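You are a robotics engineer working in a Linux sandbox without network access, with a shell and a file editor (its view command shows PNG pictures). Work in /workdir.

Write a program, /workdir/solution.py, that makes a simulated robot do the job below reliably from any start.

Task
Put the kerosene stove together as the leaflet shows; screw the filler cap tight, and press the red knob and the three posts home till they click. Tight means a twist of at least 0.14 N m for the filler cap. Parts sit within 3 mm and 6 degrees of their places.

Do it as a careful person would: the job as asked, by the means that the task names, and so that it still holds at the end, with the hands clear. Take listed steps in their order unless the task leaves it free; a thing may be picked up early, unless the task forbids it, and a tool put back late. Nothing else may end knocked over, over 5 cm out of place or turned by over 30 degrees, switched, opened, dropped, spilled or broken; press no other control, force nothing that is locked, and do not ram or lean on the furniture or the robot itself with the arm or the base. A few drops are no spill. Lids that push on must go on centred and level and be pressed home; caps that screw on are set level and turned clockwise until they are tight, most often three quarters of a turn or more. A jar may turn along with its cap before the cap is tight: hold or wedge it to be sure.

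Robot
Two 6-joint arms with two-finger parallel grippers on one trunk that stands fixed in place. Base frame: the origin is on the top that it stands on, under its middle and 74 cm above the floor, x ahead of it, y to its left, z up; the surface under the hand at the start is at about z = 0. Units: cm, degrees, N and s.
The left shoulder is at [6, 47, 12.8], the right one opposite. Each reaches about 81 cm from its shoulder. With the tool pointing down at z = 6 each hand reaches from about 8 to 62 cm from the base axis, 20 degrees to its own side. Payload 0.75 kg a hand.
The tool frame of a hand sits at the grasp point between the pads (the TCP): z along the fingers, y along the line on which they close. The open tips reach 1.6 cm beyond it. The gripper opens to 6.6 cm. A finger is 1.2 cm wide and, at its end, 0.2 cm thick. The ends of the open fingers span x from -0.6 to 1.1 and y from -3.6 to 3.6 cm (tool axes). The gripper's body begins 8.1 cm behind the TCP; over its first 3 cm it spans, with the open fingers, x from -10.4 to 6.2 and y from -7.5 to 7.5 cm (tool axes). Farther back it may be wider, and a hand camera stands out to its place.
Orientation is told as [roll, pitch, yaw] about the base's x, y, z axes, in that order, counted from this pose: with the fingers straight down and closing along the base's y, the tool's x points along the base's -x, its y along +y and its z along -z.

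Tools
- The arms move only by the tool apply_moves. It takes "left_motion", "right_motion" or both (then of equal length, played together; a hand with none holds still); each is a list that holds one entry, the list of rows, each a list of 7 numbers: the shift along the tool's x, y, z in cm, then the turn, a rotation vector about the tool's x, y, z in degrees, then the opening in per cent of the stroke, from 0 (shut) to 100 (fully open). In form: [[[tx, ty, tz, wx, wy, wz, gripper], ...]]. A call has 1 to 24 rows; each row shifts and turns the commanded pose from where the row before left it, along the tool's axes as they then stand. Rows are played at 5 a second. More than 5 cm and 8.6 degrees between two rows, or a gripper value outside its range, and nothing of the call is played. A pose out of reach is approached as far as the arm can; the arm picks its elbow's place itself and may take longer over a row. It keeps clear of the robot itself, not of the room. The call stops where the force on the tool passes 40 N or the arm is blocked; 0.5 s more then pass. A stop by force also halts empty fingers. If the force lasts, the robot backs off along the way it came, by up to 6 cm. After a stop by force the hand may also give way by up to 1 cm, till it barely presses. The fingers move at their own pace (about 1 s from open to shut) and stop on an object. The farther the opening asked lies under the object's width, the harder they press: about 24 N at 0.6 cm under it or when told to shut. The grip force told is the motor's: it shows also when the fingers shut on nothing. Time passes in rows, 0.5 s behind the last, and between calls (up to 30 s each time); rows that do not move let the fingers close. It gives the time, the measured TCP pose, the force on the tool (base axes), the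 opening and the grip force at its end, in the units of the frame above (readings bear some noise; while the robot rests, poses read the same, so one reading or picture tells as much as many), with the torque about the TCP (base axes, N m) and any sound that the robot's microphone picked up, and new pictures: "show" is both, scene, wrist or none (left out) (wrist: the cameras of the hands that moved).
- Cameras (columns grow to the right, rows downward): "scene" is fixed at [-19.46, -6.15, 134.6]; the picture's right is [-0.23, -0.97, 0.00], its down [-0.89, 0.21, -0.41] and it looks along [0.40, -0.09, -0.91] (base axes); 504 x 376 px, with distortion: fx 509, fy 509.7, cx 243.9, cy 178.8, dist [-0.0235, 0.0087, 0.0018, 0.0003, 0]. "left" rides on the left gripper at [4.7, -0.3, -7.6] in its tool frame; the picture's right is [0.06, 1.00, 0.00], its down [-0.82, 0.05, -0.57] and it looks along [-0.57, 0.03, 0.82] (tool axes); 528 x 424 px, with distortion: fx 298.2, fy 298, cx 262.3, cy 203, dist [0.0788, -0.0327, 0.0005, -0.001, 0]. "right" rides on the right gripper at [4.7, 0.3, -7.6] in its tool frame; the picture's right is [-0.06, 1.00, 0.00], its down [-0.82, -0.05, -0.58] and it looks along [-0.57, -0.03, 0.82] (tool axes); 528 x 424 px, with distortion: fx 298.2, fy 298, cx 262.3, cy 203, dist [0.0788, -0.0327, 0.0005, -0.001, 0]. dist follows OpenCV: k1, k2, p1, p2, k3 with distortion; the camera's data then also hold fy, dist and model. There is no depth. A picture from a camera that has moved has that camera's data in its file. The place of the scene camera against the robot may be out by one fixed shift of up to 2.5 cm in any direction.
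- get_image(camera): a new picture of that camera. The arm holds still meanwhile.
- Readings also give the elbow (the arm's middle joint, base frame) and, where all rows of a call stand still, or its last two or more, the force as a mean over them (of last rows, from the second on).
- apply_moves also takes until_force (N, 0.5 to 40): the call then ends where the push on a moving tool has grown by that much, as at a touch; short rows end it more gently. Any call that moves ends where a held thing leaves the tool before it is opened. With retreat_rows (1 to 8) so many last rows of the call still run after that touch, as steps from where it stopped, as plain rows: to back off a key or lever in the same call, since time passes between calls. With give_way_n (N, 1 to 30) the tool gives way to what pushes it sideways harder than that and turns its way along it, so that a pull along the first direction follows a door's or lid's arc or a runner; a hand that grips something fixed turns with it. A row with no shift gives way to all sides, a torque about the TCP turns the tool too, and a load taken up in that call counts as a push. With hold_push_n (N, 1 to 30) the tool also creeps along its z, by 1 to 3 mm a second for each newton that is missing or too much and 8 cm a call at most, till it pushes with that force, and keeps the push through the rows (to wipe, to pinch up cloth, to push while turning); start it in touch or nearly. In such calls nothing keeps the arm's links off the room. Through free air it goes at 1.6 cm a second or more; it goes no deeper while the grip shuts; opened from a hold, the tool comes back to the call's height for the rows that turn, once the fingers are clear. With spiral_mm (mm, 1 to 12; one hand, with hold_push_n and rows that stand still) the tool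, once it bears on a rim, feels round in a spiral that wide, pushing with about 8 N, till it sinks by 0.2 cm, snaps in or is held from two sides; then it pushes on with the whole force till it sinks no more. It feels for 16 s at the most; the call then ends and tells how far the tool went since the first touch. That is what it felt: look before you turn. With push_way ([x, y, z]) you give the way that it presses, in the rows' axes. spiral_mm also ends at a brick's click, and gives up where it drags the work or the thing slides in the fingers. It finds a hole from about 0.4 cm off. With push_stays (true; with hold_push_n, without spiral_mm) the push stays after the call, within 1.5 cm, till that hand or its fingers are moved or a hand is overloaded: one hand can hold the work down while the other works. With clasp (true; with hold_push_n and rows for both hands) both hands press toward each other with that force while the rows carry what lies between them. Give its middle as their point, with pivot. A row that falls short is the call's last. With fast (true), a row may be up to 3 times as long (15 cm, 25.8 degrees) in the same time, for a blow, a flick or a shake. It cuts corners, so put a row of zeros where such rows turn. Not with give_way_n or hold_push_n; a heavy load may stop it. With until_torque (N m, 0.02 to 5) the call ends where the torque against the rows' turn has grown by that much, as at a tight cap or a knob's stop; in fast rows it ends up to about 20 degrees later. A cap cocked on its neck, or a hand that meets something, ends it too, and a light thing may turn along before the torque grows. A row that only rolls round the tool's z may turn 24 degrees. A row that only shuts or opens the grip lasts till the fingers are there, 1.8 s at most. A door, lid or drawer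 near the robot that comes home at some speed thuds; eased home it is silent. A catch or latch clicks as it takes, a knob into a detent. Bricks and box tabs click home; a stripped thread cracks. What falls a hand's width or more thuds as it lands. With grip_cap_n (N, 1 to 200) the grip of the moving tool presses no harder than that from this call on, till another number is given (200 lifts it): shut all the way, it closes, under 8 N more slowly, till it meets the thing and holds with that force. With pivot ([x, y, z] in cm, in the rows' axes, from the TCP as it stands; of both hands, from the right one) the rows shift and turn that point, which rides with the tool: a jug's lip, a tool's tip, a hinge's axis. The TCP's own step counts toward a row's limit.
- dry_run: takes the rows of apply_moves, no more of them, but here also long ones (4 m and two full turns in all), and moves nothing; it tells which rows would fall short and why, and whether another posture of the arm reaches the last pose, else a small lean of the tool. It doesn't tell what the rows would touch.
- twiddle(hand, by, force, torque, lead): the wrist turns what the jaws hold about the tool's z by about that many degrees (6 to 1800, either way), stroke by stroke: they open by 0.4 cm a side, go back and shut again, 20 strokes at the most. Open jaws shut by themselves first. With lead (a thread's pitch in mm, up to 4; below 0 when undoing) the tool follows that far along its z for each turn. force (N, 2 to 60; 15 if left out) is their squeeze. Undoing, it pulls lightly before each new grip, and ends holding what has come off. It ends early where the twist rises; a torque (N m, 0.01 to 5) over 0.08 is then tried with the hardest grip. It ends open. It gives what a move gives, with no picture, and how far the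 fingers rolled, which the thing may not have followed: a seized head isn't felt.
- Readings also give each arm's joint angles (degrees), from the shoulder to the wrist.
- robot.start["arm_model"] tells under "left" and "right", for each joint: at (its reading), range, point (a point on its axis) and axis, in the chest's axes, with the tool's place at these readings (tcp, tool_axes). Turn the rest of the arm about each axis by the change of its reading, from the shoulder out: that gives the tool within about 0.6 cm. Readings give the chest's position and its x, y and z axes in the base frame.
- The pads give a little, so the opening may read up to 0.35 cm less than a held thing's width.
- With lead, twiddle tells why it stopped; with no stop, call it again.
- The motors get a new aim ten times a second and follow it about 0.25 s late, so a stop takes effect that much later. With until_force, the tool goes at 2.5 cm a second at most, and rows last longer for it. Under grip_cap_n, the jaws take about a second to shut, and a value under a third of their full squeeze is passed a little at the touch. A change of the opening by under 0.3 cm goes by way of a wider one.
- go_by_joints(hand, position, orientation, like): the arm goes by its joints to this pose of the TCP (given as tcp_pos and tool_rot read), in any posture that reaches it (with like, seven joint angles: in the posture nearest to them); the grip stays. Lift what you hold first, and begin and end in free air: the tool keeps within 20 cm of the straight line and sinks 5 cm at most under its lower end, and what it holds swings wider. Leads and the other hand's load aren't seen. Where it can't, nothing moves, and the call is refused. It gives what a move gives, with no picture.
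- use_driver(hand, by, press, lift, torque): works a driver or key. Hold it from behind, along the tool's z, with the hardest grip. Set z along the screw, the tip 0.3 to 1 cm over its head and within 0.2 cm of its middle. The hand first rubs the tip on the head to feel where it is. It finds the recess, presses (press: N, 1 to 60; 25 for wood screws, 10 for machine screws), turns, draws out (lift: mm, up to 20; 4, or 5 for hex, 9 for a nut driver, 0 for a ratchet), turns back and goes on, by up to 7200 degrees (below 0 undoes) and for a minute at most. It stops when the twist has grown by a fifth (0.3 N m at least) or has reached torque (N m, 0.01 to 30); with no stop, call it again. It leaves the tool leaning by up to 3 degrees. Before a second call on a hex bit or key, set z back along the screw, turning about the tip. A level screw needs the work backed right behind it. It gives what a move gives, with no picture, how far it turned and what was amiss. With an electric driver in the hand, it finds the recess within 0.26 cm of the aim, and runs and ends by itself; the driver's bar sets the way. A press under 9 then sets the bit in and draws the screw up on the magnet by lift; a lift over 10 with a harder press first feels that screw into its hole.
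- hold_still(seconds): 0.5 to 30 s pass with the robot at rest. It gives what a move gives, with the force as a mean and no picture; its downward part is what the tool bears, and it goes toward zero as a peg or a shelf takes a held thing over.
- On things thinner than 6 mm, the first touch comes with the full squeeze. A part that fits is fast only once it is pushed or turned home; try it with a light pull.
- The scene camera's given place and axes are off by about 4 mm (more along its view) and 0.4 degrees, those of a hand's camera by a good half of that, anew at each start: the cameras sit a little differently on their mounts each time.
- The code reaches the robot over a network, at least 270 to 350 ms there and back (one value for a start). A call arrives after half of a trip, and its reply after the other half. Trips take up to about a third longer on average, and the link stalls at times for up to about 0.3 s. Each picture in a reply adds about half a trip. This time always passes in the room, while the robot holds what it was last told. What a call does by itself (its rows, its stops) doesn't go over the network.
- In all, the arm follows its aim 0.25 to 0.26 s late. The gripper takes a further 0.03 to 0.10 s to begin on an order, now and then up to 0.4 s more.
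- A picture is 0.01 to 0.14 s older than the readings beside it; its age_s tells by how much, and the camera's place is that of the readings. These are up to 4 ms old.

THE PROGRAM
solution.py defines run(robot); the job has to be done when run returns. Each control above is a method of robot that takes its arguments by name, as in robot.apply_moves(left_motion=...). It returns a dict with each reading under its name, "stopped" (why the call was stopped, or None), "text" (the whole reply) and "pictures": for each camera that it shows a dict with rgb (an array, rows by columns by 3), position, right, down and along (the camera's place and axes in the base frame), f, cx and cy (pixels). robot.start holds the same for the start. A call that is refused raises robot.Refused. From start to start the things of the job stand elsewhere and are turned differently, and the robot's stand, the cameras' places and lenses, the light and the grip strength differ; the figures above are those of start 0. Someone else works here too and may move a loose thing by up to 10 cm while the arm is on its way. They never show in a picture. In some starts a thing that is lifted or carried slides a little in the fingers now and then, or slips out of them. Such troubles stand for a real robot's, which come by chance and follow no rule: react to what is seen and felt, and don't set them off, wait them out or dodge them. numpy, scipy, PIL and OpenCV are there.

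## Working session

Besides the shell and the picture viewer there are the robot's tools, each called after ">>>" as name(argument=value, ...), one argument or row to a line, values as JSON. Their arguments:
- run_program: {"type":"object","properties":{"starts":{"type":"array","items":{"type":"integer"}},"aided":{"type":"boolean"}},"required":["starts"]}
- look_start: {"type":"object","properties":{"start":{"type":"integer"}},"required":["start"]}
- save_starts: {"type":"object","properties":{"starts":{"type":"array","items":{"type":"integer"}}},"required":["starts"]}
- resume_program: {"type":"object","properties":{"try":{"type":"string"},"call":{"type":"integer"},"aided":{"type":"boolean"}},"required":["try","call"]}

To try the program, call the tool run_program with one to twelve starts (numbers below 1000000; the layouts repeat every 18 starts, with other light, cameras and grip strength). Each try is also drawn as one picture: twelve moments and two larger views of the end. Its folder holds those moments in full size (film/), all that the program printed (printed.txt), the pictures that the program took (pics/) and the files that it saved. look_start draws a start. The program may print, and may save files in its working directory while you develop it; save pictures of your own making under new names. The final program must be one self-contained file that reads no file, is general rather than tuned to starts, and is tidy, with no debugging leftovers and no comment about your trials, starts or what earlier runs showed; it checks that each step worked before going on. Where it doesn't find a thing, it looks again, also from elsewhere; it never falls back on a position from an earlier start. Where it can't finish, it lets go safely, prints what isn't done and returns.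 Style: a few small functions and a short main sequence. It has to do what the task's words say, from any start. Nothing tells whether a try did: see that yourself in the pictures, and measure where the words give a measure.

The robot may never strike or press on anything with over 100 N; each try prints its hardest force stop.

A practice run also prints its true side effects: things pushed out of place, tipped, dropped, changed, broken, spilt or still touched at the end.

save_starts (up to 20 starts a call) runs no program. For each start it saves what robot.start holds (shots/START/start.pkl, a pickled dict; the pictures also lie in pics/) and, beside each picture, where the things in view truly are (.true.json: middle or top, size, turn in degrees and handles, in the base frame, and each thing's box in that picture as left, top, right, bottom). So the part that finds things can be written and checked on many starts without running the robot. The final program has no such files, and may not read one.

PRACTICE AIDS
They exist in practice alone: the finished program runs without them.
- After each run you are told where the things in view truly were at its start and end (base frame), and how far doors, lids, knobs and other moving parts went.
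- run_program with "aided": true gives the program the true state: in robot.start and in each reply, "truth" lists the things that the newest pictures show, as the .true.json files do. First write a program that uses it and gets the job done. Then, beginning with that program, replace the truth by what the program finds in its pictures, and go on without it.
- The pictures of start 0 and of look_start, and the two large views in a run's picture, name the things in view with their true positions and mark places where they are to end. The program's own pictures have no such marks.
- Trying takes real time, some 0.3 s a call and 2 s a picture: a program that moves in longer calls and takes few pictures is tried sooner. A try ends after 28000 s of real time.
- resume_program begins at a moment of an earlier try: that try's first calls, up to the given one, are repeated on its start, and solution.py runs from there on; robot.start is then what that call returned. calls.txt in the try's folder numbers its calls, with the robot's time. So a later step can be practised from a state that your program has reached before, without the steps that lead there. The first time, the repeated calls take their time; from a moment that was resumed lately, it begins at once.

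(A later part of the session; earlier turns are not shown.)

```bash
cd /workdir && cat src/c_pictures.py src/d_arm.py
```

```text
# ---------------------------------------------------------------- pictures

AT_REST = (0.5, 0.5, 0.06, 0.15, 0.15, 3.0)     # how far the pose of a thing on the table may differ from a guess


class View:
    """A picture, with the camera's pose and with the pixels that the fingers leave free."""

    def __init__(self, picture):
        self.rgb = picture["rgb"]
        self.focal, self.centre = np.array([picture["f"], picture["fy"]]), np.array([picture["cx"], picture["cy"]])
        self.distortion = np.array(picture["dist"], float)
        self.pose = pose(*picture["position"])
        self.pose[:3, :3] = Rotation.from_matrix(np.transpose([picture[k] for k in ("right", "down", "along")])).as_matrix()
        soft = cv2.GaussianBlur(np.log(self.rgb.astype(np.float32) + 25), (0, 0), 0.9)
        self.slopes = [cv2.Sobel(soft, -1, dx, 1 - dx, scale=1 / 8) for dx in (1, 0)]
        self.free = np.ones(self.rgb.shape[:2], bool)

    def rays(self, pixels):
        lens = np.array([[self.focal[0], 0, self.centre[0]], [0, self.focal[1], self.centre[1]], [0, 0, 1]])
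        flat = cv2.undistortPoints(np.reshape(pixels, (-1, 1, 2)).astype(float), lens, self.distortion)[:, 0]
        return np.c_[flat, np.ones(len(flat))] @ self.pose[:3, :3].T

    def mask(self, hides):
        """Leaves out the pixels whose rays, from the camera on, a function calls hidden."""
        height, breadth = self.free.shape
        hidden = hides(self.pose[:3, 3], self.rays(np.mgrid[1.5:breadth:4, 1.5:height:4].T))
        hidden = cv2.dilate(hidden.reshape(height // 4, -1).astype(np.uint8), np.ones((3, 3), np.uint8))
        self.free &= cv2.resize(hidden, (breadth, height), interpolation=cv2.INTER_NEAREST) == 0

    def mask_fingers(self, tool, width):
        def hides(eye, rays):
            eye, rays = apply(inv(tool), eye), rays @ tool[:3, :3]
            return np.any([finger_gap(eye + rays * (z - eye[2]) / rays[:, 2:], width) < 0.05 for z in np.arange(1.57, -6.8, -0.3)], 0)
        self.mask(hides)

    def mask_shape(self, shape, T):
        self.mask(lambda eye, rays: shape.hides(apply(inv(T), eye + 40 * rays), apply(inv(T), eye)))

    def unmasked(self):
        view = copy(self)
        view.free = np.ones_like(self.free)
        return view

    def pixels(self, points):
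        local = apply(inv(self.pose), points)
        x, y = (np.clip(local[..., i] / np.maximum(local[..., 2], 0.5), -1.3, 1.3) for i in (0, 1))
        k1, k2, p1, p2, k3 = self.distortion
        r2 = x * x + y * y
        k = 1 + r2 * (k1 + r2 * (k2 + r2 * k3))
        bent = [x * k + 2 * p1 * x * y + p2 * (r2 + 2 * x * x), y * k + p1 * (r2 + 2 * y * y) + 2 * p2 * x * y]
        return np.stack(bent, -1) * self.focal + self.centre

    def lookup(self, pixels):
        """Row and column of each pixel, and whether the picture shows it."""
        height, breadth = self.free.shape
        u, v = (np.clip(np.rint(pixels[..., i]).astype(int), 2, n - 3) for i, n in enumerate((breadth, height)))
        return v, u, (u > 2) & (v > 2) & (u < breadth - 3) & (v < height - 3) & self.free[v, u]

    def outline(self, shape, T, others=(), pitch=0.25):
        """The edge points of a shape that nothing hides, and the normal of each in the picture."""
        points, ways = shape.edges(apply(inv(T), self.pose[:3, 3]), pitch)
        points, ways = apply(T, points), ways @ T[:3, :3].T
        for cover, place in ((shape, T), *others):
            shown = ~cover.hides(apply(inv(place), points), apply(inv(place), self.pose[:3, 3]))
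            points, ways = points[shown], ways[shown]
        along = self.pixels(points + 0.01 * ways) - self.pixels(points)
        return points, along[:, ::-1] * (1, -1) / (norm(along, axis=1, keepdims=True) + 1e-9)

    def nearest_edges(self, pixels, normals, reach):
        """How far along each normal the nearest clear edge lies, and how clear it is."""
        steps = np.arange(-np.ceil(2.5 * reach) - 1, np.ceil(2.5 * reach) + 1.1, 0.5)
        spots = (pixels[:, None] + steps[:, None] * normals[:, None]).astype(np.float32)
        slopes = [cv2.remap(slope, spots, None, cv2.INTER_LINEAR) for slope in self.slopes]
        strength = edge_strength(*slopes, normals[:, :1, None], normals[:, 1:, None])
        before, here, after = strength[:, :-2], strength[:, 1:-1], strength[:, 2:]
        clear = (here > before) * (here >= after) * here / (here + 0.04)
        best = np.arange(len(pixels)), np.argmax(clear * np.exp(-0.5 * (steps[1:-1] / reach) ** 2), axis=1)
        fine = 0.25 * (before - after)[best] / np.minimum((before - 2 * here + after)[best], -1e-9)
        return steps[best[1] + 1] + np.clip(fine, -0.25, 0.25), clear[best]

    @cached_property
    def edge_maps(self):
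        """For twelve directions: how much stronger the edges near each pixel are along it than across it."""
        maps = [edge_strength(*self.slopes, *np.float32(polar(1, a))) for a in range(0, 180, 15)]
        wide = np.array([cv2.GaussianBlur(cv2.dilate(m / (m + 0.04), np.ones((5, 5))), (0, 0), 1.2) for m in maps])
        return wide - np.roll(wide, 6, axis=0)

    @cached_property
    def tints(self):
        """How far the hue of each pixel stands out from its surroundings, from 0 to 1."""
        ratio = cv2.GaussianBlur(np.log(self.rgb + 10.0), (0, 0), 1) - np.log(cv2.medianBlur(self.rgb, 31) + 10.0)
        return ratio.var(-1) / (ratio.var(-1) + 0.002)

    def votes(self, shape, T, shifts, others=(), pitch=0.5):
        """For each shift of a shape: the edge strength under its outline, and the share of it that is in sight."""
        points, normals = self.outline(shape, T, others, pitch)
        direction = np.rint(np.arctan2(normals[:, 1], normals[:, 0]) * 12 / np.pi).astype(int) % 12
        v, u, shown = self.lookup(self.pixels(points + shifts[:, None]))
        return np.array([(self.edge_maps[direction, v, u] * shown).sum(1), shown.sum(1)]) / (len(points) + 1)

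    def share(self, points):
        return self.lookup(self.pixels(points))[2].mean()


def edge_strength(dx, dy, nx, ny):
    return np.sqrt(np.maximum(((dx * nx + dy * ny) ** 2 - 2 * (dx * ny - dy * nx) ** 2).sum(-1), 0))


@dataclass
class Fit:
    pose: np.ndarray
    score: float            # the share of the visible outline that lies on clear edges
    points: int
    weight: np.ndarray      # the inverse covariance of the pose


def score_of(found):
    return found.score


def evidence(found, chance=0.15):
    """How many more points lie on edges than would by chance. A fit gains nothing by sliding out of sight."""
    return (found.score - chance) * found.points


def fit(views, shape, guess, spread, others=(), start=None, pivot=np.eye(4), reaches=(4, 3, 2, 1.5, 1, 1)):
    """Slides a shape onto the edges in the views. Spread says how far it may shift and turn in the pivot's frame."""
    T, prior = guess if start is None else start, np.diag(1 / np.square(spread))
    for reach in reaches:
        slopes, offsets, clear = np.zeros((0, 6)), np.zeros(0), np.zeros(0)
        frame = T @ pivot
        for view in views:
            points, normals = view.outline(shape, T, others)
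            shown = view.lookup(view.pixels(points))[2]
            if shown.any():
                points, normals, pixels = points[shown], normals[shown], view.pixels(points[shown])
                nudged = [view.pixels(apply(frame @ pose(*e) @ inv(frame), points)) for e in 0.01 * np.eye(6)]
                slopes = np.r_[slopes, 100 * ((nudged - pixels) * normals).sum(-1).T]
                offsets, clear = np.c_[np.array([offsets, clear]), view.nearest_edges(pixels, normals, reach)]
        step = np.zeros(6)
        for _ in range(3):
            trust = clear / (1 + ((offsets - slopes @ step) / (0.6 * reach)) ** 2) ** 2 / 4
            weight = slopes.T @ (slopes * trust[:, None])
            step = np.linalg.solve(weight + prior, slopes.T @ (trust * offsets) - prior @ between(guess @ pivot, frame))
        T = frame @ pose(*step) @ inv(pivot)
    return Fit(T, (clear * np.exp(-0.5 * offsets ** 2)).sum() / (len(clear) + 3), len(clear), weight)


def refit(views, shape, guess, spread, others=(), **options):
    """The best fit from starts all round a guess: a single one may settle on the wrong side of a rim."""
    return max((fit(views, shape, guess, spread, others, pose(*shift) @ guess, **options) for shift in grid(0.3, 0.3)), key=score_of)


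def support(views, shape, T, shifts, others=(), pitch=0.5):
    """How well the views bear out each shift of a shape. What only one of them shows counts for less."""
    strength, share = sum((view.votes(shape, T, shifts, others, pitch) for view in views), np.zeros((2, len(shifts))))
    return strength / (share + min(0.25 * len(views), 1) + 1e-9)


def likeliest(views, shape, poses, shifts, others, pitch):
    """Each pose with its best shift, those first that the views bear out best."""
    scores = np.array([support(views, shape, T, shifts, others, pitch) for T in poses])
    return [pose(*shifts[np.argmax(scores[i])]) @ poses[i] for i in np.argsort(-scores.max(1))]


def search(views, shape, guess, radius, turns=(0,), others=(), spread=AT_REST):
    """The best fit of a shape among level shifts and turns of a guess."""
    shifts = grid(radius, max(0.012 * min(norm(view.pose[:3, 3] - guess[:3, 3]) for view in views), radius / 25))
    up = shape.footing(guess)
    starts = likeliest(views, shape, [guess @ up @ pose(rz=angle) @ inv(up) for angle in turns], shifts, others, 0.5 + radius / 10)
    return max((fit(views, shape, start, spread, others, pivot=up) for start in starts[:3]), key=score_of)


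# ---------------------------------------------------------------- arms

JOINTS = [0, 1, 3, 4, 5, 6]
FRICTION = np.array([0.27, 0.45, 0.52, 0.18, 0.2, 0.25])   # how far each joint trails its command
YIELD = 0.115                                              # how far a joint gives to 1 N at a lever of 1 cm a degree
STROKE = 6.59
LEAN_BACK, STRETCH = -50, 22    # limits of the shoulder, since no camera sees behind the elbow, and of the elbow


class Arm:
    """One arm: its joints, where its tool and camera truly are, and moves that allow for sag and friction."""

    def __init__(self, robot, side):
        self.robot, self.side = robot, side
        model, chest = robot.start["arm_model"][side], np.array(robot.start["chest position"])
        self.zero, self.limits, points, axes = (np.array(model[k], float)[JOINTS] for k in ("at", "range", "point", "axis"))
        self.limits[1:3, 0] = LEAN_BACK, STRETCH
        self.points, self.axes = points + chest, axes / norm(axes, axis=1, keepdims=True)
        self.twists = np.array([np.r_[np.c_[np.cross(np.eye(3), a), np.cross(p, a)], np.zeros((1, 4))]
                                for p, a in zip(self.points, self.axes)])
        self.home = pose(*(model["tcp"] + chest))
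        self.home[:3, :3] = Rotation.from_matrix(np.transpose(model["tool_axes"])).as_matrix()
        self.errors = np.zeros(12)      # of the joints' zeros, then of the hand's mount
        self.base = np.eye(4)           # brings what this arm sees into line with the other
        self.sag = np.array([0, 0.7, 0.55, 0, 0.05, 0])
        self.opening, self.heard = STROKE, ""
        self.load, self.held = None, None   # the part in the fingers, and its pose in the tool frame
        self.read(robot.start)
        view = View(robot.start["pictures"][side])
        self.camera_mount, self.tool_mount = inv(self.reading) @ view.pose, np.eye(4)
        self.find_fingers(view)
        self.command, self.adrift, self.calibrated = self.reading, True, False

    def links(self, q):
        angles = np.radians(q - self.zero)[:, None, None]
        turns = np.eye(4) + np.sin(angles) * self.twists + (1 - np.cos(angles)) * self.twists @ self.twists
        return list(accumulate(turns, np.matmul))

    def forward(self, q):
        return self.links(q)[-1] @ self.home

    def slopes(self, q):
        """How the tool shifts and turns with each joint."""
        links = self.links(q)
        axes = np.array([link[:3, :3] @ axis for link, axis in zip(links, self.axes)])
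        levers = (links[-1] @ self.home)[:3, 3] - [apply(link, point) for link, point in zip(links, self.points)]
        return np.c_[np.radians(np.cross(axes, levers)), axes].T

    def inverse(self, T, q):
        for _ in range(25):
            now, slopes = self.forward(q), self.slopes(q)
            miss = np.r_[T[:3, 3] - now[:3, 3], now[:3, :3] @ between(now, T)[3:]]
            if abs(miss).max() < 1e-3:
                return q
            step = np.linalg.solve(slopes.T @ slopes + 1e-5 * np.eye(6), slopes.T @ miss)
            q = q + step * min(1, 40 / abs(step).max())
        raise OutOfReach("a pose is out of reach")

    def hand(self, q, errors=None):
        errors = self.errors if errors is None else errors
        return self.base @ self.forward(q + errors[:6]) @ pose(*errors[6:])

    def tool(self, q=None):
        return self.hand(self.q if q is None else q) @ self.tool_mount

    def solve(self, tool, near=None):
        """The joint readings at which the fingers truly are at this pose."""
        T = inv(self.base) @ tool @ inv(pose(*self.errors[6:]) @ self.tool_mount)
        if near is None:
            x, y, _ = apply(T, (0, 0, -20)) - self.points[1]
            q = self.inverse(T, np.array([self.axes[0, 2] * np.degrees(np.arctan2(y, x)), 10, 80, 0, 80, 0]))
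            q[5] = (q[5] + 180) % 360 - 180
        else:
            q = self.inverse(T, near + self.errors[:6])
        q = q - self.errors[:6]
        if (q < self.limits[:, 0] + 2).any() or (q > self.limits[:, 1] - 2).any():
            raise OutOfReach("a pose is beyond a joint's range")
        return q

    def read(self, reply):
        self.reply, self.width = reply, reply[self.side + "_width"]
        self.reading = pose(*reply[self.side + "_tcp_pos"]) @ DOWN
        self.reading[:3, :3] = Rotation.from_euler("xyz", reply[self.side + "_tool_rot"], degrees=True).as_matrix() @ DOWN[:3, :3]
        self.q = np.array(reply[self.side + "_joint angles"], float)[JOINTS]
        with suppress(OutOfReach):
            self.q = self.inverse(self.reading, self.q)

    def find_fingers(self, view):
        """Measures where the fingers are against the camera."""
        guess = view.pose @ inv(self.camera_mount)
        self.tool_mount = inv(guess) @ refit([view], finger_edges(self.width), guess, [0.3] * 6, reaches=(6, 4, 3, 2, 1, 1)).pose

    def look(self):
        self.play([], show="wrist")
        view = View(self.reply["pictures"][self.side])
        view.q, view.pose = self.q, self.hand(self.q) @ self.camera_mount
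        view.mask_fingers(self.tool(), self.width)
        return view

    def settle(self):
        """Sets the command anew, in free air, after the robot has changed it by itself."""
        self.command, self.adrift = self.forward(self.q - self.sag), False
        angles = Rotation.from_matrix((self.command @ DOWN)[:3, :3]).as_euler("xyz", degrees=True)
        self.read(self.robot.go_by_joints(hand=self.side, position=self.command[:3, 3].tolist(), orientation=angles.tolist()))

    def allows(self, path):
        """Whether the robot can follow a path without meeting itself."""
        poses = [self.command] + [self.forward(q - self.sag) for q in path[::-(len(path) // 24 + 1)][::-1]]
        rows = [[*between(a, b).tolist(), 100] for a, b in zip(poses, poses[1:])]
        return "short" not in self.robot.dry_run(**{self.side + "_motion": [rows]})["text"]

    def send(self, rows, **options):
        """Plays rows at the present opening. Returns whether they ran to their end."""
        for first in range(0, len(rows), 24):
            batch = np.round(rows[first:first + 24], 5).tolist()
            motion = {self.side + "_motion": [[[*row, 100 * self.opening / STROKE] for row in batch]]}
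            self.read(self.robot.apply_moves(**motion, **options))
            self.heard += str(self.reply.get("heard", ""))
            whole = not self.reply["stopped"] and "short by" not in self.reply["text"]
            self.command = reduce(np.matmul, [pose(*row) for row in batch], self.command) if whole else self.reading
            self.adrift |= not whole
            if self.load and not self.holds(self.load):
                part, self.load = self.load, None
                part.fall_from(self.load_pose())
                raise Trouble(f"the {part.name} has left the fingers")
            if not whole:
                return False
        return True

    def play(self, path, opening=None, rest=1, push=0.0, **options):
        """Leads the joints through a list of angles, a row for each, bearing down with so many newtons."""
        self.opening = self.opening if opening is None else min(opening, STROKE)
        command, rows = self.command, []
        for before, q in zip([self.q, *path], path):
            lead = FRICTION * np.clip((q - before) * len(path) / 0.12, -1, 1) - push * YIELD * self.slopes(q)[2]
            aim = self.forward(q - self.sag + lead)
            for left in range(int(max(norm(between(command, aim).reshape(2, 3), axis=1) / (4.9, 8.5))), -1, -1):
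                rows.append(between(command, aim) / (left + 1))
                command = command @ pose(*rows[-1])
        if not self.send(rows + [np.zeros(6)] * rest, **options):
            raise Trouble("the arm was stopped")
        note_play(self, rows, path)

    def straight(self, goal, pace=2.0, q=None):
        """The joint angles along the straight way to a pose, so many cm apart."""
        path = [self.q if q is None else q]
        start = self.tool(path[0])
        way = between(start, goal)
        rows = int(max(norm(way[:3]) / pace, norm(way[3:]) / 6)) + 1
        for row in range(1, rows + 1):
            path.append(self.solve(start @ pose(*way * row / rows), path[-1]))
        return path[1:]

    def line(self, goal, pace=2.0, **options):
        self.play(self.straight(goal, pace), **options)

    def press(self, force):
        """Shifts the command till the motors bear straight down with so many newtons."""
        excess = np.subtract(self.reply[self.side + "_force"], (0, 0, force))
        aim = self.forward(self.inverse(self.command, self.q) + YIELD * excess @ self.slopes(self.q)[:3])
        self.send([between(self.command, aim), *np.zeros((2, 6))])
        note("press", force, self.reply[self.side + "_force"], self.tool()[:3, 3])

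    def grip(self, opening):
        """Shuts the fingers as the arm stands, or takes the strain off the arm and opens them."""
        self.play([self.q] if opening else [], opening, rest=5)

    def holds(self, part):
        return max(part.width - 0.5, 0.07) < self.width < part.width + 0.5

    def load_pose(self):
        return self.tool() @ self.held

    def learn_sag(self, goal):
        self.sag = self.sag + 0.35 * np.clip(self.q - goal, -1.5, 1.5)
```

```bash
cd /workdir && cat src/e_parts.py src/f_plan.py
```

```text
# ---------------------------------------------------------------- parts

@dataclass(eq=False)
class Part:
    name: str
    shape: Shape
    seat: np.ndarray = None     # its place, in the tank's frame
    depth: float = 0.0          # from the first touch down to the seat
    width: float = 0.0          # between the fingers
    level: float = 0.0          # of the pads' middle, above the part's foot
    offset: float = 0.0         # of the grip from the part's axis
    phase: float = 0.0          # the turn from the part's y axis to the line on which the fingers close
    symmetry: int = 0           # the least turn that leaves it the same; 0 where it is round
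    clicks: bool = False
    bearer: "Part" = None       # what it lies on, where it lies loosely
    hole: np.ndarray = None     # its place in the rack
    pose: np.ndarray = None     # where it was last seen or held
    lost: bool = True           # whether it has to be looked for
    placed: bool = False        # whether it stands on the stove
    shift: tuple = (0, 0)       # of a loose part from the tank's axis
    turned: float = 0.0         # how far it has been screwed on
    failures: int = 0

    def rest(self):
        """Where it stands on the stove, in the tank's frame."""
        return pose(*self.shift) @ self.seat

    def fall_from(self, T):
        """Notes where it has left the fingers. Just above its hole, it may well have dropped back in."""
        self.hole = self.hole if norm((T - self.pose)[:2, 3]) < 1.5 else None
        self.pose, self.lost = T, True

    def slim(self):
        """Whether the fingers span the whole of it."""
        return self.shape.size()[0] < self.width / 2 + 0.1

    def toppled(self):
        """Whether it has to be stood up before the fingers can take it as they should."""
        return self.slim() and not stands(self.pose)


def all_parts(tank):
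    """The parts in the leaflet's order."""
    plate = Part("plate", PLATE, pose(z=8.6), 1.5, 4.1, 1.5, phase=30, symmetry=60, bearer=tank)
    narrow = Part("narrow sleeve", sleeve(2.39, 2.12, 7.2), pose(z=8.88), 1.75, 4.8, 6.8, bearer=plate)
    return [Part("knob", KNOB, *around(7.9, [SPINDLE_ANGLE], 5.35), 1.05, 2.6, 1.25, clicks=True),
            Part("cap", CAP, *around(7.9, [NECK_ANGLE], 5.8), 0.45, 2.8, 1.25),
            *(Part("tube", TUBE, seat, 1.8, 1.2, 3.7, hole=hole)
              for seat, hole in zip(around(3.4, WICK_ANGLES, 5.0), TUBE_HOLES)),
            plate,
            Part("shield", sleeve(6.06, 5.85, 6), pose(z=8.88), 0.45, 0.2, 5.3, offset=5.93, bearer=plate),
            Part("wide sleeve", sleeve(4.61, 4.31, 7.2), pose(z=8.88), 0.35, 0.3, 6.5, offset=4.46, bearer=plate),
            narrow,
            Part("spreader", SPREADER, pose(z=15.45), 0.65, 1.6, 2.05, bearer=narrow),
            *(Part("post", POST, seat, 1.2, 1.2, 11.1, clicks=True, hole=hole)
              for seat, hole in zip(around(8.1, (60, 300, 180), 5.0), POST_HOLES)),
            Part("ring", RING, pose(z=17.15), 1.15, 5.2, 1.5, offset=6.75, phase=-90, symmetry=120)]


class Job:
    """What is known of the table, and the arms that work on it."""

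    def __init__(self, robot):
        self.right, self.left = Arm(robot, "right"), Arm(robot, "left")
        self.tank, self.rack = Part("tank", TANK, symmetry=360), Part("rack", RACK)
        self.parts = all_parts(self.tank)
        self.fence, self.far, self.side = np.zeros((0, 3)), 0, 0
        self.area = None    # two corners of the ground that the parts took up at first

    def stove(self, *without):
        return sum((part.shape.at(part.rest()) for part in self.parts if part.placed and part not in without), TANK)

    def waiting(self, without=None):
        """The parts that are neither on the stove nor in a hand."""
        return [part for part in self.parts if not part.placed and part not in (without, self.right.load, self.left.load)]

    def full_rack(self, without=None):
        return sum((part.shape.at(part.hole) for part in self.waiting(without) if part.hole is not None), RACK)

    def shapes(self, without=None):
        """The shape of each thing that stands on the table by itself."""
        loose = {part: part.shape for part in self.waiting(without) if part.hole is None}
        return {self.tank: self.stove(without), self.rack: self.full_rack(without), **loose}

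    def things(self, without=None):
        """Shape and pose of all whose place is known."""
        return [(shape, thing.pose) for thing, shape in self.shapes(without).items() if not thing.lost]

    def obstacles(self, without=None):
        body = copies(ARM_BASE, [pose(*arm.points[0, :2]) for arm in (self.right, self.left)]) + rod(5, 0, 40)
        seen = [apply(thing.pose, shape.surface()) for thing, shape in self.shapes(without).items() if thing.pose is not None]
        return np.vstack([self.fence, body.surface(), *seen])

    def fence_in(self):
        """Keeps the hands over the ground that the parts take up: walls and the leaflet stand beyond it."""
        points = np.vstack([apply(T, shape.surface()) for shape, T in self.things()])
        self.area = self.area or (points.min(0) - (9, 2, 0), points.max(0) + (3, 4, 0))
        self.far, self.side = max(self.far, points[:, 0].max() + 3), min(self.side, points[:, 1].min() - 2)
        self.fence = np.array([(self.far + 0.2 * z, y, z) for y in range(-75, 40, 4) for z in range(2, 28, 4)]
                              + [(x, self.side, z) for x in range(0, 65, 4) for z in range(2, 45, 4)])


# ---------------------------------------------------------------- planning

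PAD = pose(0.27, 0, 0.8)    # the middle of the pads, in the tool frame
PARKED = np.array([0, -3, 83, 0, 100, 0])


def clearance(arm, q, width, obstacles):
    """How far the arm is from the obstacles, and the gripper's body from the table."""
    tool, links = arm.tool(q), arm.links(q)
    local = apply(inv(tool), obstacles)
    local = local[norm(local, axis=1) < 26]
    corners = [(6.4, 0, -7.2), (-10.4, 0, -8.1), (0, -6, -8.1), (0, 6, -8.1), (0, -6, -20), (0, 6, -20)]
    gaps = [body_gap(local, width), 2.5 * finger_gap(local, width), apply(tool, corners)[:, 2]]
    elbow, wrist = apply(links[2], arm.points[2]), apply(links[4], arm.points[4])
    for a, b in (((arm.points[1] + elbow) / 2, elbow), (elbow, wrist), (wrist, apply(tool, (0, 0, -13)))):
        along = np.clip((obstacles - a) @ (b - a) / norm(b - a) ** 2, 0, 1)
        gaps.append(norm(obstacles - a - np.outer(along, b - a), axis=1) - 3.5)
    return min(np.min(gap, initial=9) for gap in gaps)


def leeway(arm, q, obstacles):
    """How far the arm and what it holds are from the obstacles."""
    gap = clearance(arm, q, arm.opening, obstacles)
    if not arm.load:
        return gap
    radius, top = arm.load.shape.size()
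    local = apply(inv(arm.tool(q) @ arm.held), obstacles)
    return min(gap, np.maximum(norm(local[:, :2], axis=1) - radius, abs(local[:, 2] - top / 2) - top / 2).min())


def strain(arm, tool, width, obstacles, headroom=4):
    """How awkward it is to work at a pose and above it: near things, stretched, folded or twisted."""
    try:
        q = arm.solve(tool)
        elbow = min(q[2], arm.solve(raised(tool, headroom), q)[2])
    except OutOfReach:
        return np.inf
    gap = clearance(arm, q, width, obstacles)
    room = norm(apply(tool, (-1, 0, -8.5))[:2] - arm.points[0, :2])
    bends = np.maximum([(60 - elbow) / 20, (q[2] - 145) / 10, (35 - q[4]) / 15, (abs(q[5]) - 130) / 25, (19 - room) / 1.5], 0)
    return np.inf if gap < 0 else 12 * np.exp(-gap / 0.9) + bends @ bends + abs(q[5]) / 200


def gape(part):
    """How far the fingers open to take a part. On the stove there is less room."""
    return min(part.width + (1.2 if stands(part.pose) and part.pose[2, 3] > 8 else 1.8), STROKE)


def grips(part):
    """Poses of the tool in the part's frame, with what each one's lean costs. A post's foot has to stay in sight."""
    for lean, flip in product(range(-32, 41, 8), (0, 180) if part.offset else (0,)):
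        level = min(part.level, 2.3 / np.sin(np.radians(max(lean, 1)))) if part.name == "post" else part.level
        at = pose(rz=part.phase) @ pose(0, part.offset, level, rz=flip)
        yield at @ pose(ry=-lean) @ DOWN @ inv(PAD), ((lean - 8) / (20 if lean > 0 else 12)) ** 2


def righting_grips(part):
    """The same for a part that lies on its side or is upside down. The fingertips have to stay above the table."""
    radius, top = part.shape.size()
    level = np.clip(top - 1.2, 1.2, 6.7) if lies(part.pose) else top - 1.2
    for lean, flip in product(range(-30, 31, 10), (0, 180)):
        at = pose(z=level, ry=-tilt(part.pose) - lean)
        yield at @ DOWN @ pose(z=min(radius - 1.1, 0), rz=flip) @ inv(PAD), ((lean + 10) / 20) ** 2


def headroom(job, part):
    """The height over its seat at which a part is brought in."""
    return max(job.stove().size()[1] + 1.5 - part.seat[2, 3], part.depth + 3)


def turns(job, arm, part, place, grip, width):
    """The poses of a part that look the same at a place, each with its cost, those first that are easy to reach and see."""
    obstacles, stove, options = job.obstacles(part), job.stove().at(job.tank.pose), []
    on_stove = norm((job.tank.pose - place)[:2, 3]) < 9
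    for angle in (0,) if lies(place) and part.slim() else range(0, 360, part.symmetry or 15):
        T = place @ pose(rz=angle)
        tool, inward = T @ grip, (job.tank.pose - T)[:2, 3]
        hidden = part.width < 3 and stove.hides(apply(T, [(0, 0, part.depth + 0.2)]), apply(tool, arm.camera_mount[:3, 3]))[0]
        behind = max(inward @ tool[:2, 0], 0) * on_stove
        options.append((strain(arm, tool, width, obstacles, headroom(job, part) if on_stove else 4) + 3 * hidden + 0.15 * behind, T))
    return sorted(options, key=lambda option: option[0])


def grip_options(job, arm, part, goal):
    """The ways to take a part from where it is to a goal, the easiest first: cost, grip and the part's pose."""
    options, ends = [], [part.pose]
    if part.name in ("shield", "wide sleeve") and not stands(part.pose):
        ends.append(part.pose @ part.shape.end_for_end())
    for (grip, cost), end in product(righting_grips(part) if part.toppled() else grips(part), ends):
        takes = turns(job, arm, part, end, grip, gape(part))[:4]
        if takes[0][0] < np.inf:
            put = turns(job, arm, part, goal, grip, part.width + 0.7)[0][0]
            options += [(cost + take + put, grip, start) for take, start in takes if take + put < np.inf]
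    return sorted(options, key=lambda option: option[0])


def in_rows(path, pace=1.0):
    """Cuts a way through joint angles into steps of even length, a row for each."""
    rows = np.r_[0, np.cumsum(norm(np.diff(path, axis=0) / (4.5, 4.5, 6, 8, 7, 8), axis=1))] / pace
    even = np.linspace(0, rows[-1], int(rows[-1]) + 3)[1:]
    return list(np.transpose([np.interp(even, rows, angles) for angles in np.transpose(path)]))


def high_way(arm, goal, lift):
    """The way on which the shoulder lifts the arm by so many degrees over what stands between."""
    way = np.linspace(0, 1, 201)
    path = arm.q + np.outer(1 - np.cos(np.pi * np.clip(1.25 * way - 0.125, 0, 1)), goal - arm.q) / 2
    path[:, 1] = np.maximum(path[:, 1] - lift * np.minimum(np.minimum(way, 1 - way) / 0.25, 1), LEAN_BACK)
    return in_rows(path)


def low_way(arm, goal, obstacles):
    """The way on which a load goes gently, level and no higher than it has to, so that it would not fall far."""
    def level(q, z):
        return arm.solve(upright(arm.tool(q) @ arm.held, z) @ inv(arm.held), q)

    def least_lift(q):
        gaps = np.array([leeway(arm, q, obstacles - (0, 0, lift)) for lift in range(0, 20, 2)])
        return 2 * np.argmax(gaps > min(2, gaps.max() - 0.5))
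    steps, ends = np.linspace(arm.q, goal, 25), [(arm.tool(q) @ arm.held)[2, 3] for q in (arm.q, goal)]
    needs = [ends[0], *(min(ends) + least_lift(level(q, min(ends))) for q in steps), ends[1]]
    heights = np.minimum(np.maximum.accumulate(needs), np.maximum.accumulate(needs[::-1])[::-1])
    return in_rows([arm.q, *map(level, steps, heights[1:]), goal], 0.6)


def routes(job, arm, goal):
    """Clear ways to a goal of the joints, the best first."""
    obstacles, options = job.obstacles(), []
    ways = [(lift / 30, high_way(arm, goal, lift)) for lift in range(0, 43, 6)]
    if arm.load and stands(arm.load_pose()) and tilt(arm.tool(goal) @ arm.held) < 5:
        with suppress(OutOfReach):
            ways.append((-np.inf, low_way(arm, goal, obstacles)))
    for cost, path in ways:
        gaps = np.array([leeway(arm, q, obstacles) for q in path])
        if gaps.min() > min(gaps[0] - 0.01, gaps[-1] - 0.01, 0.3):
            low = sum(max(20 - arm.tool(q)[2, 3], 0) for q in path) * (not arm.load)
            options.append((cost + np.exp(-gaps).sum() + low / 30, path))
    return [path for _, path in sorted(options, key=lambda option: option[0])]


def travel(job, arm, goal, beyond=()):
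    """Goes to a goal of the joints, if the robot can get there and go on through the angles beyond."""
    if arm.adrift:
        arm.settle()
    for path in routes(job, arm, goal)[:3] if clearance(arm, goal, arm.opening, job.obstacles()) > 0 else ():
        if arm.allows(path + list(beyond)):
            arm.play(path)
            arm.learn_sag(goal)
            return True
    return False


def go(job, arm, goal):
    if not travel(job, arm, goal):
        raise Trouble("there is no clear way")
```

```bash
cd /workdir && cat src/g_find.py
```

```text
# ---------------------------------------------------------------- finding things

CLEAR, SURE = 0.27, 0.42    # the least score of a fit that is believed, and of one that needs no second thought
FREE = (1.5, 1.5, 1.5, 4, 4, 4)
LOOKOUTS = ([(waist, -3, 83, 0, 121, 0) for waist in (-20, 0, 20, 40, 60, 80)]
            + [(waist, 23, 52, 0, 111, 0) for waist in (75, 60, 45, 20, -10)])
STANDPOINTS = [(30, -40, -10, 0), (27, 10, -15, -15), (30, 30, 20, 15), (26, 0, 0, 10),
               (27, 80, 0, -18), (26, 60, 25, 0), (26, -30, 25, 0), (27, -75, 5, 18)]
TABLE = np.stack(np.meshgrid(np.arange(6, 62, 0.5), np.arange(-76, 36, 0.5), [0], indexing="ij"), -1)[:, :, 0]


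def camera_at(arm, target, distance, azimuth, lean, roll=0.0):
    """The tool's pose from which the camera sees a point, just beyond the fingertips. Azimuth 0 leans to the shoulder."""
    x, y = np.subtract(target[:2], arm.points[0, :2])
    T = pose(*target, rz=np.degrees(np.arctan2(y, x)) + azimuth) @ pose(ry=-lean) @ pose(rx=roll) @ DOWN
    return T @ pose(*(distance * np.array([0.42, 0, -0.91]) - (4.7, 0, -7.6)))


def adjust(arm, thing, sightings):
    """Finds the arm's errors, and the pose of a thing, that best explain the sightings. Returns what is left over."""
    scale = np.r_[[1.5] * 6, [0.3] * 3, [2.0] * 3, 3, 3, 10]
    floor = np.diag(np.square([0.03, 0.03, 0.05, 0.12, 0.12, 0.12]))
    roots = [np.linalg.cholesky(inv(inv(weight + 1e-3 * np.eye(6)) + floor)).T for _, _, weight in sightings]

    def place(x):
        return thing.pose @ pose(x[12], x[13], rz=x[14])

    def misses(y):
        x = y * scale
        seen = [root @ between(arm.hand(q, x[:12]) @ arm.camera_mount @ T, place(x)) for (q, T, _), root in zip(sightings, roots)]
        return np.r_[np.ravel(seen), y]
    found = least_squares(misses, np.r_[arm.errors, 0, 0, 0] / scale, loss="soft_l1", f_scale=2)
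    arm.errors, thing.pose = found.x[:12] * scale[:12], place(found.x * scale)
    note("adjust", arm.errors, thing.pose[:2, 3], heading(thing.pose), "rms", np.sqrt(np.mean(found.fun[:-15] ** 2)))
    return np.sqrt(np.mean(found.fun[:-15] ** 2))


def calibrate(job, arm, thing):
    """Looks at a thing from several sides to learn how far the arm truly is from its readings, and which way the thing faces."""
    shape, known, sightings, misses = job.shapes()[thing], thing.pose, [], 0
    for standpoint in STANDPOINTS:
        with suppress(Trouble):
            go(job, arm, arm.solve(camera_at(arm, apply(thing.pose, (0, 0, 5)), *standpoint)))
            view = arm.look()
            found = search([view], shape, thing.pose, 6 if len(sightings) < 2 else 3, (-6, -2, 2, 6), spread=FREE)
            found = fit([view], shape, found.pose, FREE, reaches=(10, 8, 6, 4, 3, 2, 1.5, 1, 1))
            found = max((fit([view], shape, found.pose @ turn, FREE) for turn in around(0, range(0, 360, 60))), key=score_of)
            note_view(f"cal {found.score:.2f}", view, (shape, found.pose))
            if found.score > 0.4:
                thing.pose = thing.pose if sightings else upright(found.pose, 0)
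                sightings.append((view.q, inv(view.pose) @ found.pose, found.weight))
                misses = adjust(arm, thing, sightings)
    if misses > 1.5 or len(sightings) < (6 if arm is job.right else 2):
        arm.errors, thing.pose, thing.lost = np.zeros(12), known, True
        raise Trouble(f"the {thing.name} has moved or was not seen clearly")
    if arm is job.left:
        arm.base, thing.pose = known @ inv(thing.pose), known
    arm.calibrated = True


def chart(views, shape, rest=np.eye(4)):
    """How well the edges in the views bear out a shape that rests on each spot of the table."""
    def score(tile):
        middle = tile.mean((0, 1))
        seeing = [view for view in views if view.share(tile[::9, ::9]) > 0]
        return support(seeing, shape, pose(*middle) @ rest, (tile - middle).reshape(-1, 3), pitch=1).reshape(tile.shape[:2])
    return np.block([[score(tile) for tile in np.split(strip, 8, axis=1)] for strip in np.split(TABLE, 4)])


def tint_chart(views, shape, rest, ground):
    """How far the axis of a slim shape stands out by its hue, where it rests on each spot of the ground."""
    axis = ground[:, :, None] + apply(rest, np.outer(np.linspace(0.05, 0.95, 9), (0, 0, shape.size()[1])))
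    tint, count = np.sum([(view.tints[v, u] * shown, shown) for view in views for v, u, shown in [view.lookup(view.pixels(axis))]], 0)
    return (tint / (count + 0.7)).mean(-1)


def peaks(scores, count):
    """The row and column of the best spots of a chart."""
    for _ in range(count):
        best = np.unravel_index(np.argmax(scores), scores.shape)
        scores = np.where(norm(TABLE - TABLE[best], axis=2) < 2.5, -1, scores)
        yield best


def best_spot(scores):
    return pose(*TABLE[next(peaks(scores, 1))])


def best_fit(views, shape, guesses, radius=0.5, turns=(0,), others=(), spread=AT_REST):
    """The best fit near any of the guesses, each in the three views that show most of it."""
    best, least = None, 0.085
    for guess in guesses:
        seeing = sorted(views, key=lambda view: -view.share(apply(guess, shape.surface())))[:3]
        found, up = search(seeing, shape, guess, radius, turns, others, spread), shape.footing(guess)
        merit = found.score * support(views, shape, found.pose, np.zeros((1, 3)), others)[0]
        note("   fit", found.score, round(float(merit), 3), (found.pose @ up)[:3, 3], round(heading(found.pose @ up)), lies(guess))
        if merit > least:
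            best, least = upright(found.pose @ up, (guess @ up)[2, 3]) @ inv(up), merit
    return best


def redness(views, points, percentile=50):
    """The ratio of red to green that the views show at some points."""
    colours = np.vstack([(0, 0, 0), *(view.rgb[v, u][shown] for view in views for v, u, shown in [view.lookup(view.pixels(points))])])
    return np.percentile((colours[:, 0] + 10) / (colours[:, 1] + 10), percentile)


def candidates(views, part, things, charts, rests, ground):
    """The likeliest poses on the charts of some rests, with bare wood round them, where nothing else is known to stand."""
    scores, (radius, top), wood = np.max(charts, 0), part.shape.size(), redness(views, TABLE[20:70:4, 30:170:4])
    for other, T in things:
        scores[norm((TABLE - T[:3, 3])[..., :2], axis=2) < min(other.size()[0], 9) + 0.8 * radius] = -1
    guesses = []
    for spot in peaks(scores, 3 if radius > 6 else 10):
        T = pose(*ground[spot]) @ rests[np.argmax([scores[spot] for scores in charts])]
        red = redness(views, apply(T, grid(0.9, 0.3) + (0, 0, top)), 90) > 1.3 * wood
        if redness(views, ground[spot] + rod(radius + 2, 0, 0).surface()) > 0.9 * wood and red == (part.name == "knob"):
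            guesses.append(T)
    return guesses[:5]


def find(job, views, part, shape):
    """Searches the whole table for a part that stands upright."""
    bases = [(ARM_BASE, pose(*arm.points[0])) for arm in (job.right, job.left)]
    guesses = candidates(views, part, job.things(part) + bases, [chart(views, shape)], [np.eye(4)], TABLE)
    return best_fit(views, shape, guesses, turns=range(0, part.symmetry or 1, 5), others=job.things(part))


def find_rack(job, views):
    """Searches for the pattern in which the tubes and posts stand."""
    parts = [part for part in job.waiting() if part.hole is not None]
    if not parts:
        return None
    charts, options = {name: chart(views, shape, pose(z=0.5)) for name, shape in {part.name: part.shape for part in parts}.items()}, []
    for angle in range(0, 360, 3):
        steps = [np.rint(-2 * (pose(rz=angle) @ part.hole)[:2, 3]).astype(int) for part in parts]
        scores = sum(np.roll(charts[part.name], step, axis=(0, 1)) for part, step in zip(parts, steps))
        options.append((scores.max(), best_spot(scores) @ pose(rz=angle)))
    options.sort(key=lambda option: -option[0])
    return best_fit(views, job.full_rack(), [T for _, T in options[:4]])


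def look_round(job, arm, offset):
    """Pictures of the whole table, from the lookouts shifted by some joint angles."""
    views = []
    for angles in LOOKOUTS:
        if travel(job, arm, np.add(angles, offset)):
            views.append(arm.look())
            if arm.load:
                views[-1].mask_shape(arm.load.shape, arm.load_pose())
    return views


def calibrate_on_tank(job, arm, views):
    sightings = (best_fit([view], TANK, [best_spot(chart([view], TANK))], 1, range(0, 360, 5), spread=FREE)
                 for view in sorted(views, key=lambda view: -view.share(grid(12, 2) + (33, -22, 5))))
    job.tank.pose = next((T for T in sightings if T is not None), None)
    if job.tank.pose is None:
        raise Trouble("the tank was not found")
    calibrate(job, arm, job.tank)
    for view in views:
        view.pose = arm.hand(view.q) @ arm.camera_mount


def locate_all(job, views):
    """Checks each thing where it was, then searches for the others, the largest first."""
    shapes = job.shapes()
    for thing, shape in shapes.items():
        found = None if thing.pose is None else best_fit(views, shape, [thing.pose], 1.5, (-4, 0, 4))
        thing.pose, thing.lost = thing.pose if found is None else found, found is None
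    for thing, shape in sorted(shapes.items(), key=lambda item: -item[1].size()[0]):
        if thing.lost:
            found = find_rack(job, views) if thing is job.rack else find(job, views, thing, shape)
            thing.pose, thing.lost = thing.pose if found is None else found, found is None
        note("survey", thing.name, None if thing.lost else (thing.pose[:2, 3], round(heading(thing.pose))))


def survey(job):
    """Looks over the table, and again from elsewhere if a thing is missing. The first time, it calibrates the arm."""
    arm, views = job.right, []
    for offset in ((0, 0, 0, 0, 0, 0), (10, 0, 0, 0, -8, 0)):
        views += look_round(job, arm, offset)
        if not arm.calibrated:
            calibrate_on_tank(job, arm, views)
        locate_all(job, views)
        if not any(thing.lost for thing in job.shapes()):
            break
    note_views(views, *job.things())
    if not job.tank.lost:
        job.fence_in()
    return views


def cells(points):
    """The row and column of the table's spot under each point."""
    return tuple(np.clip(np.rint(2 * (points - TABLE[0, 0])[..., i]).astype(int), 0, TABLE.shape[i] - 1) for i in (0, 1))


def relief(job, part):
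    """How high the other things stand at each spot of the table."""
    points, heights = np.vstack([apply(T, shape.cloud()) for shape, T in job.things(part)]), np.zeros(TABLE.shape[:2])
    np.maximum.at(heights, cells(points), points[:, 2])
    return heights


def leanings(shape, T):
    """A shape at each lean from upright to lying, with its middle over the place of a pose."""
    radius, top = shape.size()
    count = int(1.3 * np.hypot(radius, top / 2)) + 2
    for lean in np.linspace(0, 90, count + 1):
        for way in np.linspace(0, 360, int(4 * count * np.sin(np.radians(lean))) + 1, endpoint=False):
            yield upright(T, 0) @ pose(0, 0, 0, *polar(lean, way)) @ pose(z=-top / 2)


def resting(views, shape, spot, radius, heights):
    """The poses in which a shape could rest near a spot, on the table or on other things, the likeliest first."""
    cloud, options = np.vstack([shape.cloud(), shape.surface()]), []
    for T in leanings(shape, spot):
        shifts = grid(radius, 0.5)
        points = apply(T, cloud[::len(cloud) // 250 + 1]) + shifts[:, None]
        shifts[:, 2] = (heights[cells(points)] - points[..., 2]).max(1)
        scores = support(views, shape, T, shifts, pitch=0.7)
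        options.append((scores.max(), pose(*shifts[np.argmax(scores)]) @ T))
    return [T for _, T in sorted(options, key=lambda option: -option[0])]


def askew(views, shape, seat, others):
    """The poses in which a shape could have stuck on the way into its seat, the likeliest first."""
    shifts = np.vstack([grid(1.6, 0.4) + (0, 0, z) for z in np.arange(0, 2.1, 0.4)])
    return likeliest(views, shape, [seat @ pose(0, 0, 0, *angles) for angles in grid(24, 6)], shifts, others, 0.5)


def look_about(job, part, target):
    """Pictures of a point from up to four sides."""
    arm, views = job.right, []
    for distance, azimuth, lean in ((24, 0, 0), (24, -60, 20), (24, 60, 20), (24, 0, 25), (30, -25, 45), (30, 25, 45)):
        with suppress(Trouble):
            if len(views) < 4:
                go(job, arm, arm.solve(camera_at(arm, target, distance + part.shape.size()[0], azimuth, lean)))
                views.append(arm.look())
    return views


def examine(job, part, spot, radius):
    """Looks at a spot from several sides. Returns the best fit of a part that stands, leans or lies near it."""
    shape, others, heights, seat = part.shape, job.things(part), relief(job, part), job.tank.pose @ part.seat
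    views = look_about(job, part, (*spot[:2, 3], heights[cells(spot[:3, 3] + grid(2, 0.5))].max()))
    note_data("examine", part=job.parts.index(part), spot=spot, radius=radius, poses=[view.pose for view in views], others=[T for _, T in others])
    if not views:
        return None
    guesses = resting(views, shape, spot, radius, heights)[:10]
    if norm((spot - seat)[:2, 3]) < radius:
        guesses += [seat] + askew(views, shape, seat, others)[:6]
    found = max((fit(views, shape, T, FREE, others, reaches=(8, 6, 4, 3, 2, 1.5, 1, 1)) for T in guesses), key=evidence).pose
    alike = around(0, range(0, part.symmetry or 1, 10))
    if lies(found) or shape.size()[1] < 2:
        alike.append(shape.end_for_end())
    found = max((refit(views, shape, found @ turn, FREE, others) for turn in alike), key=lambda end: evidence(end, 0.3))
    note_views(views, (shape, found.pose))
    return found


def fallen_candidates(job, views, part, near):
    """Where a part may stand or lie after a fall near a point. A large one shows by its edges, a slim one by its hue."""
    rests = [np.eye(4)] + [part.shape.on_side(angle) for angle in np.arange(0, 180, min(70 / part.shape.size()[1], 15))]
    odds = within(TABLE, *job.area) / (1 + (norm(TABLE - near, axis=2) / 60) ** 2)
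    if not part.slim():
        scores = np.max([chart(views, part.shape, rest) for rest in rests], 0)
        return [pose(*TABLE[spot]) for spot in peaks(scores * odds * (relief(job, part) < 3), 4)]
    ground = TABLE + within(apply(inv(job.rack.pose), TABLE), CORNERS[0], CORNERS[2])[..., None] * (0, 0, CORNERS[0][2])
    things = [thing for thing in job.things(part) if thing[1] is not job.rack.pose]
    things += [(other.shape, job.rack.pose @ other.hole) for other in job.waiting(part) if other.hole is not None]
    return candidates(views, part, things, [odds * tint_chart(views, part.shape, rest, ground) for rest in rests], rests, ground)


def likely_spots(job, part):
    """Where to look for a part, and how far round: where it was, and then where a survey suggests."""
    before = part.pose
    yield before, 8
    views = survey(job)
    note_data("fallen", part=job.parts.index(part), before=before, poses=[view.pose for view in views])
    guesses = [] if part.lost else [part.pose]
    for guess in guesses + ([] if job.rack.pose is None else fallen_candidates(job, views, part, before[:3, 3])):
        yield guess @ part.shape.footing(guess), 2.5


def seek(job, part):
    """Finds a part that has slipped or been moved. A faint likeness counts only among the other parts."""
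    part.pose, best = upright(part.pose, relief(job, part)[cells(part.pose[:3, 3])]), None
    for spot, radius in likely_spots(job, part):
        found = examine(job, part, spot, radius)
        note("examined", spot[:3, 3], found and (apply(found.pose, (0, 0, part.shape.size()[1] / 2)), round(tilt(found.pose)), found.score, found.points))
        note_truth(job.right, part)
        if found and found.score > (CLEAR if within(found.pose[:3, 3], *job.area) else SURE):
            best = max(best or found, found, key=score_of)
            if best.score > SURE:
                break
    part.pose, part.lost = best.pose if best else part.pose, not best
    part.placed = not part.lost and not part.clicks and norm((part.pose - job.tank.pose @ part.seat)[:3, 3]) < 0.3
```

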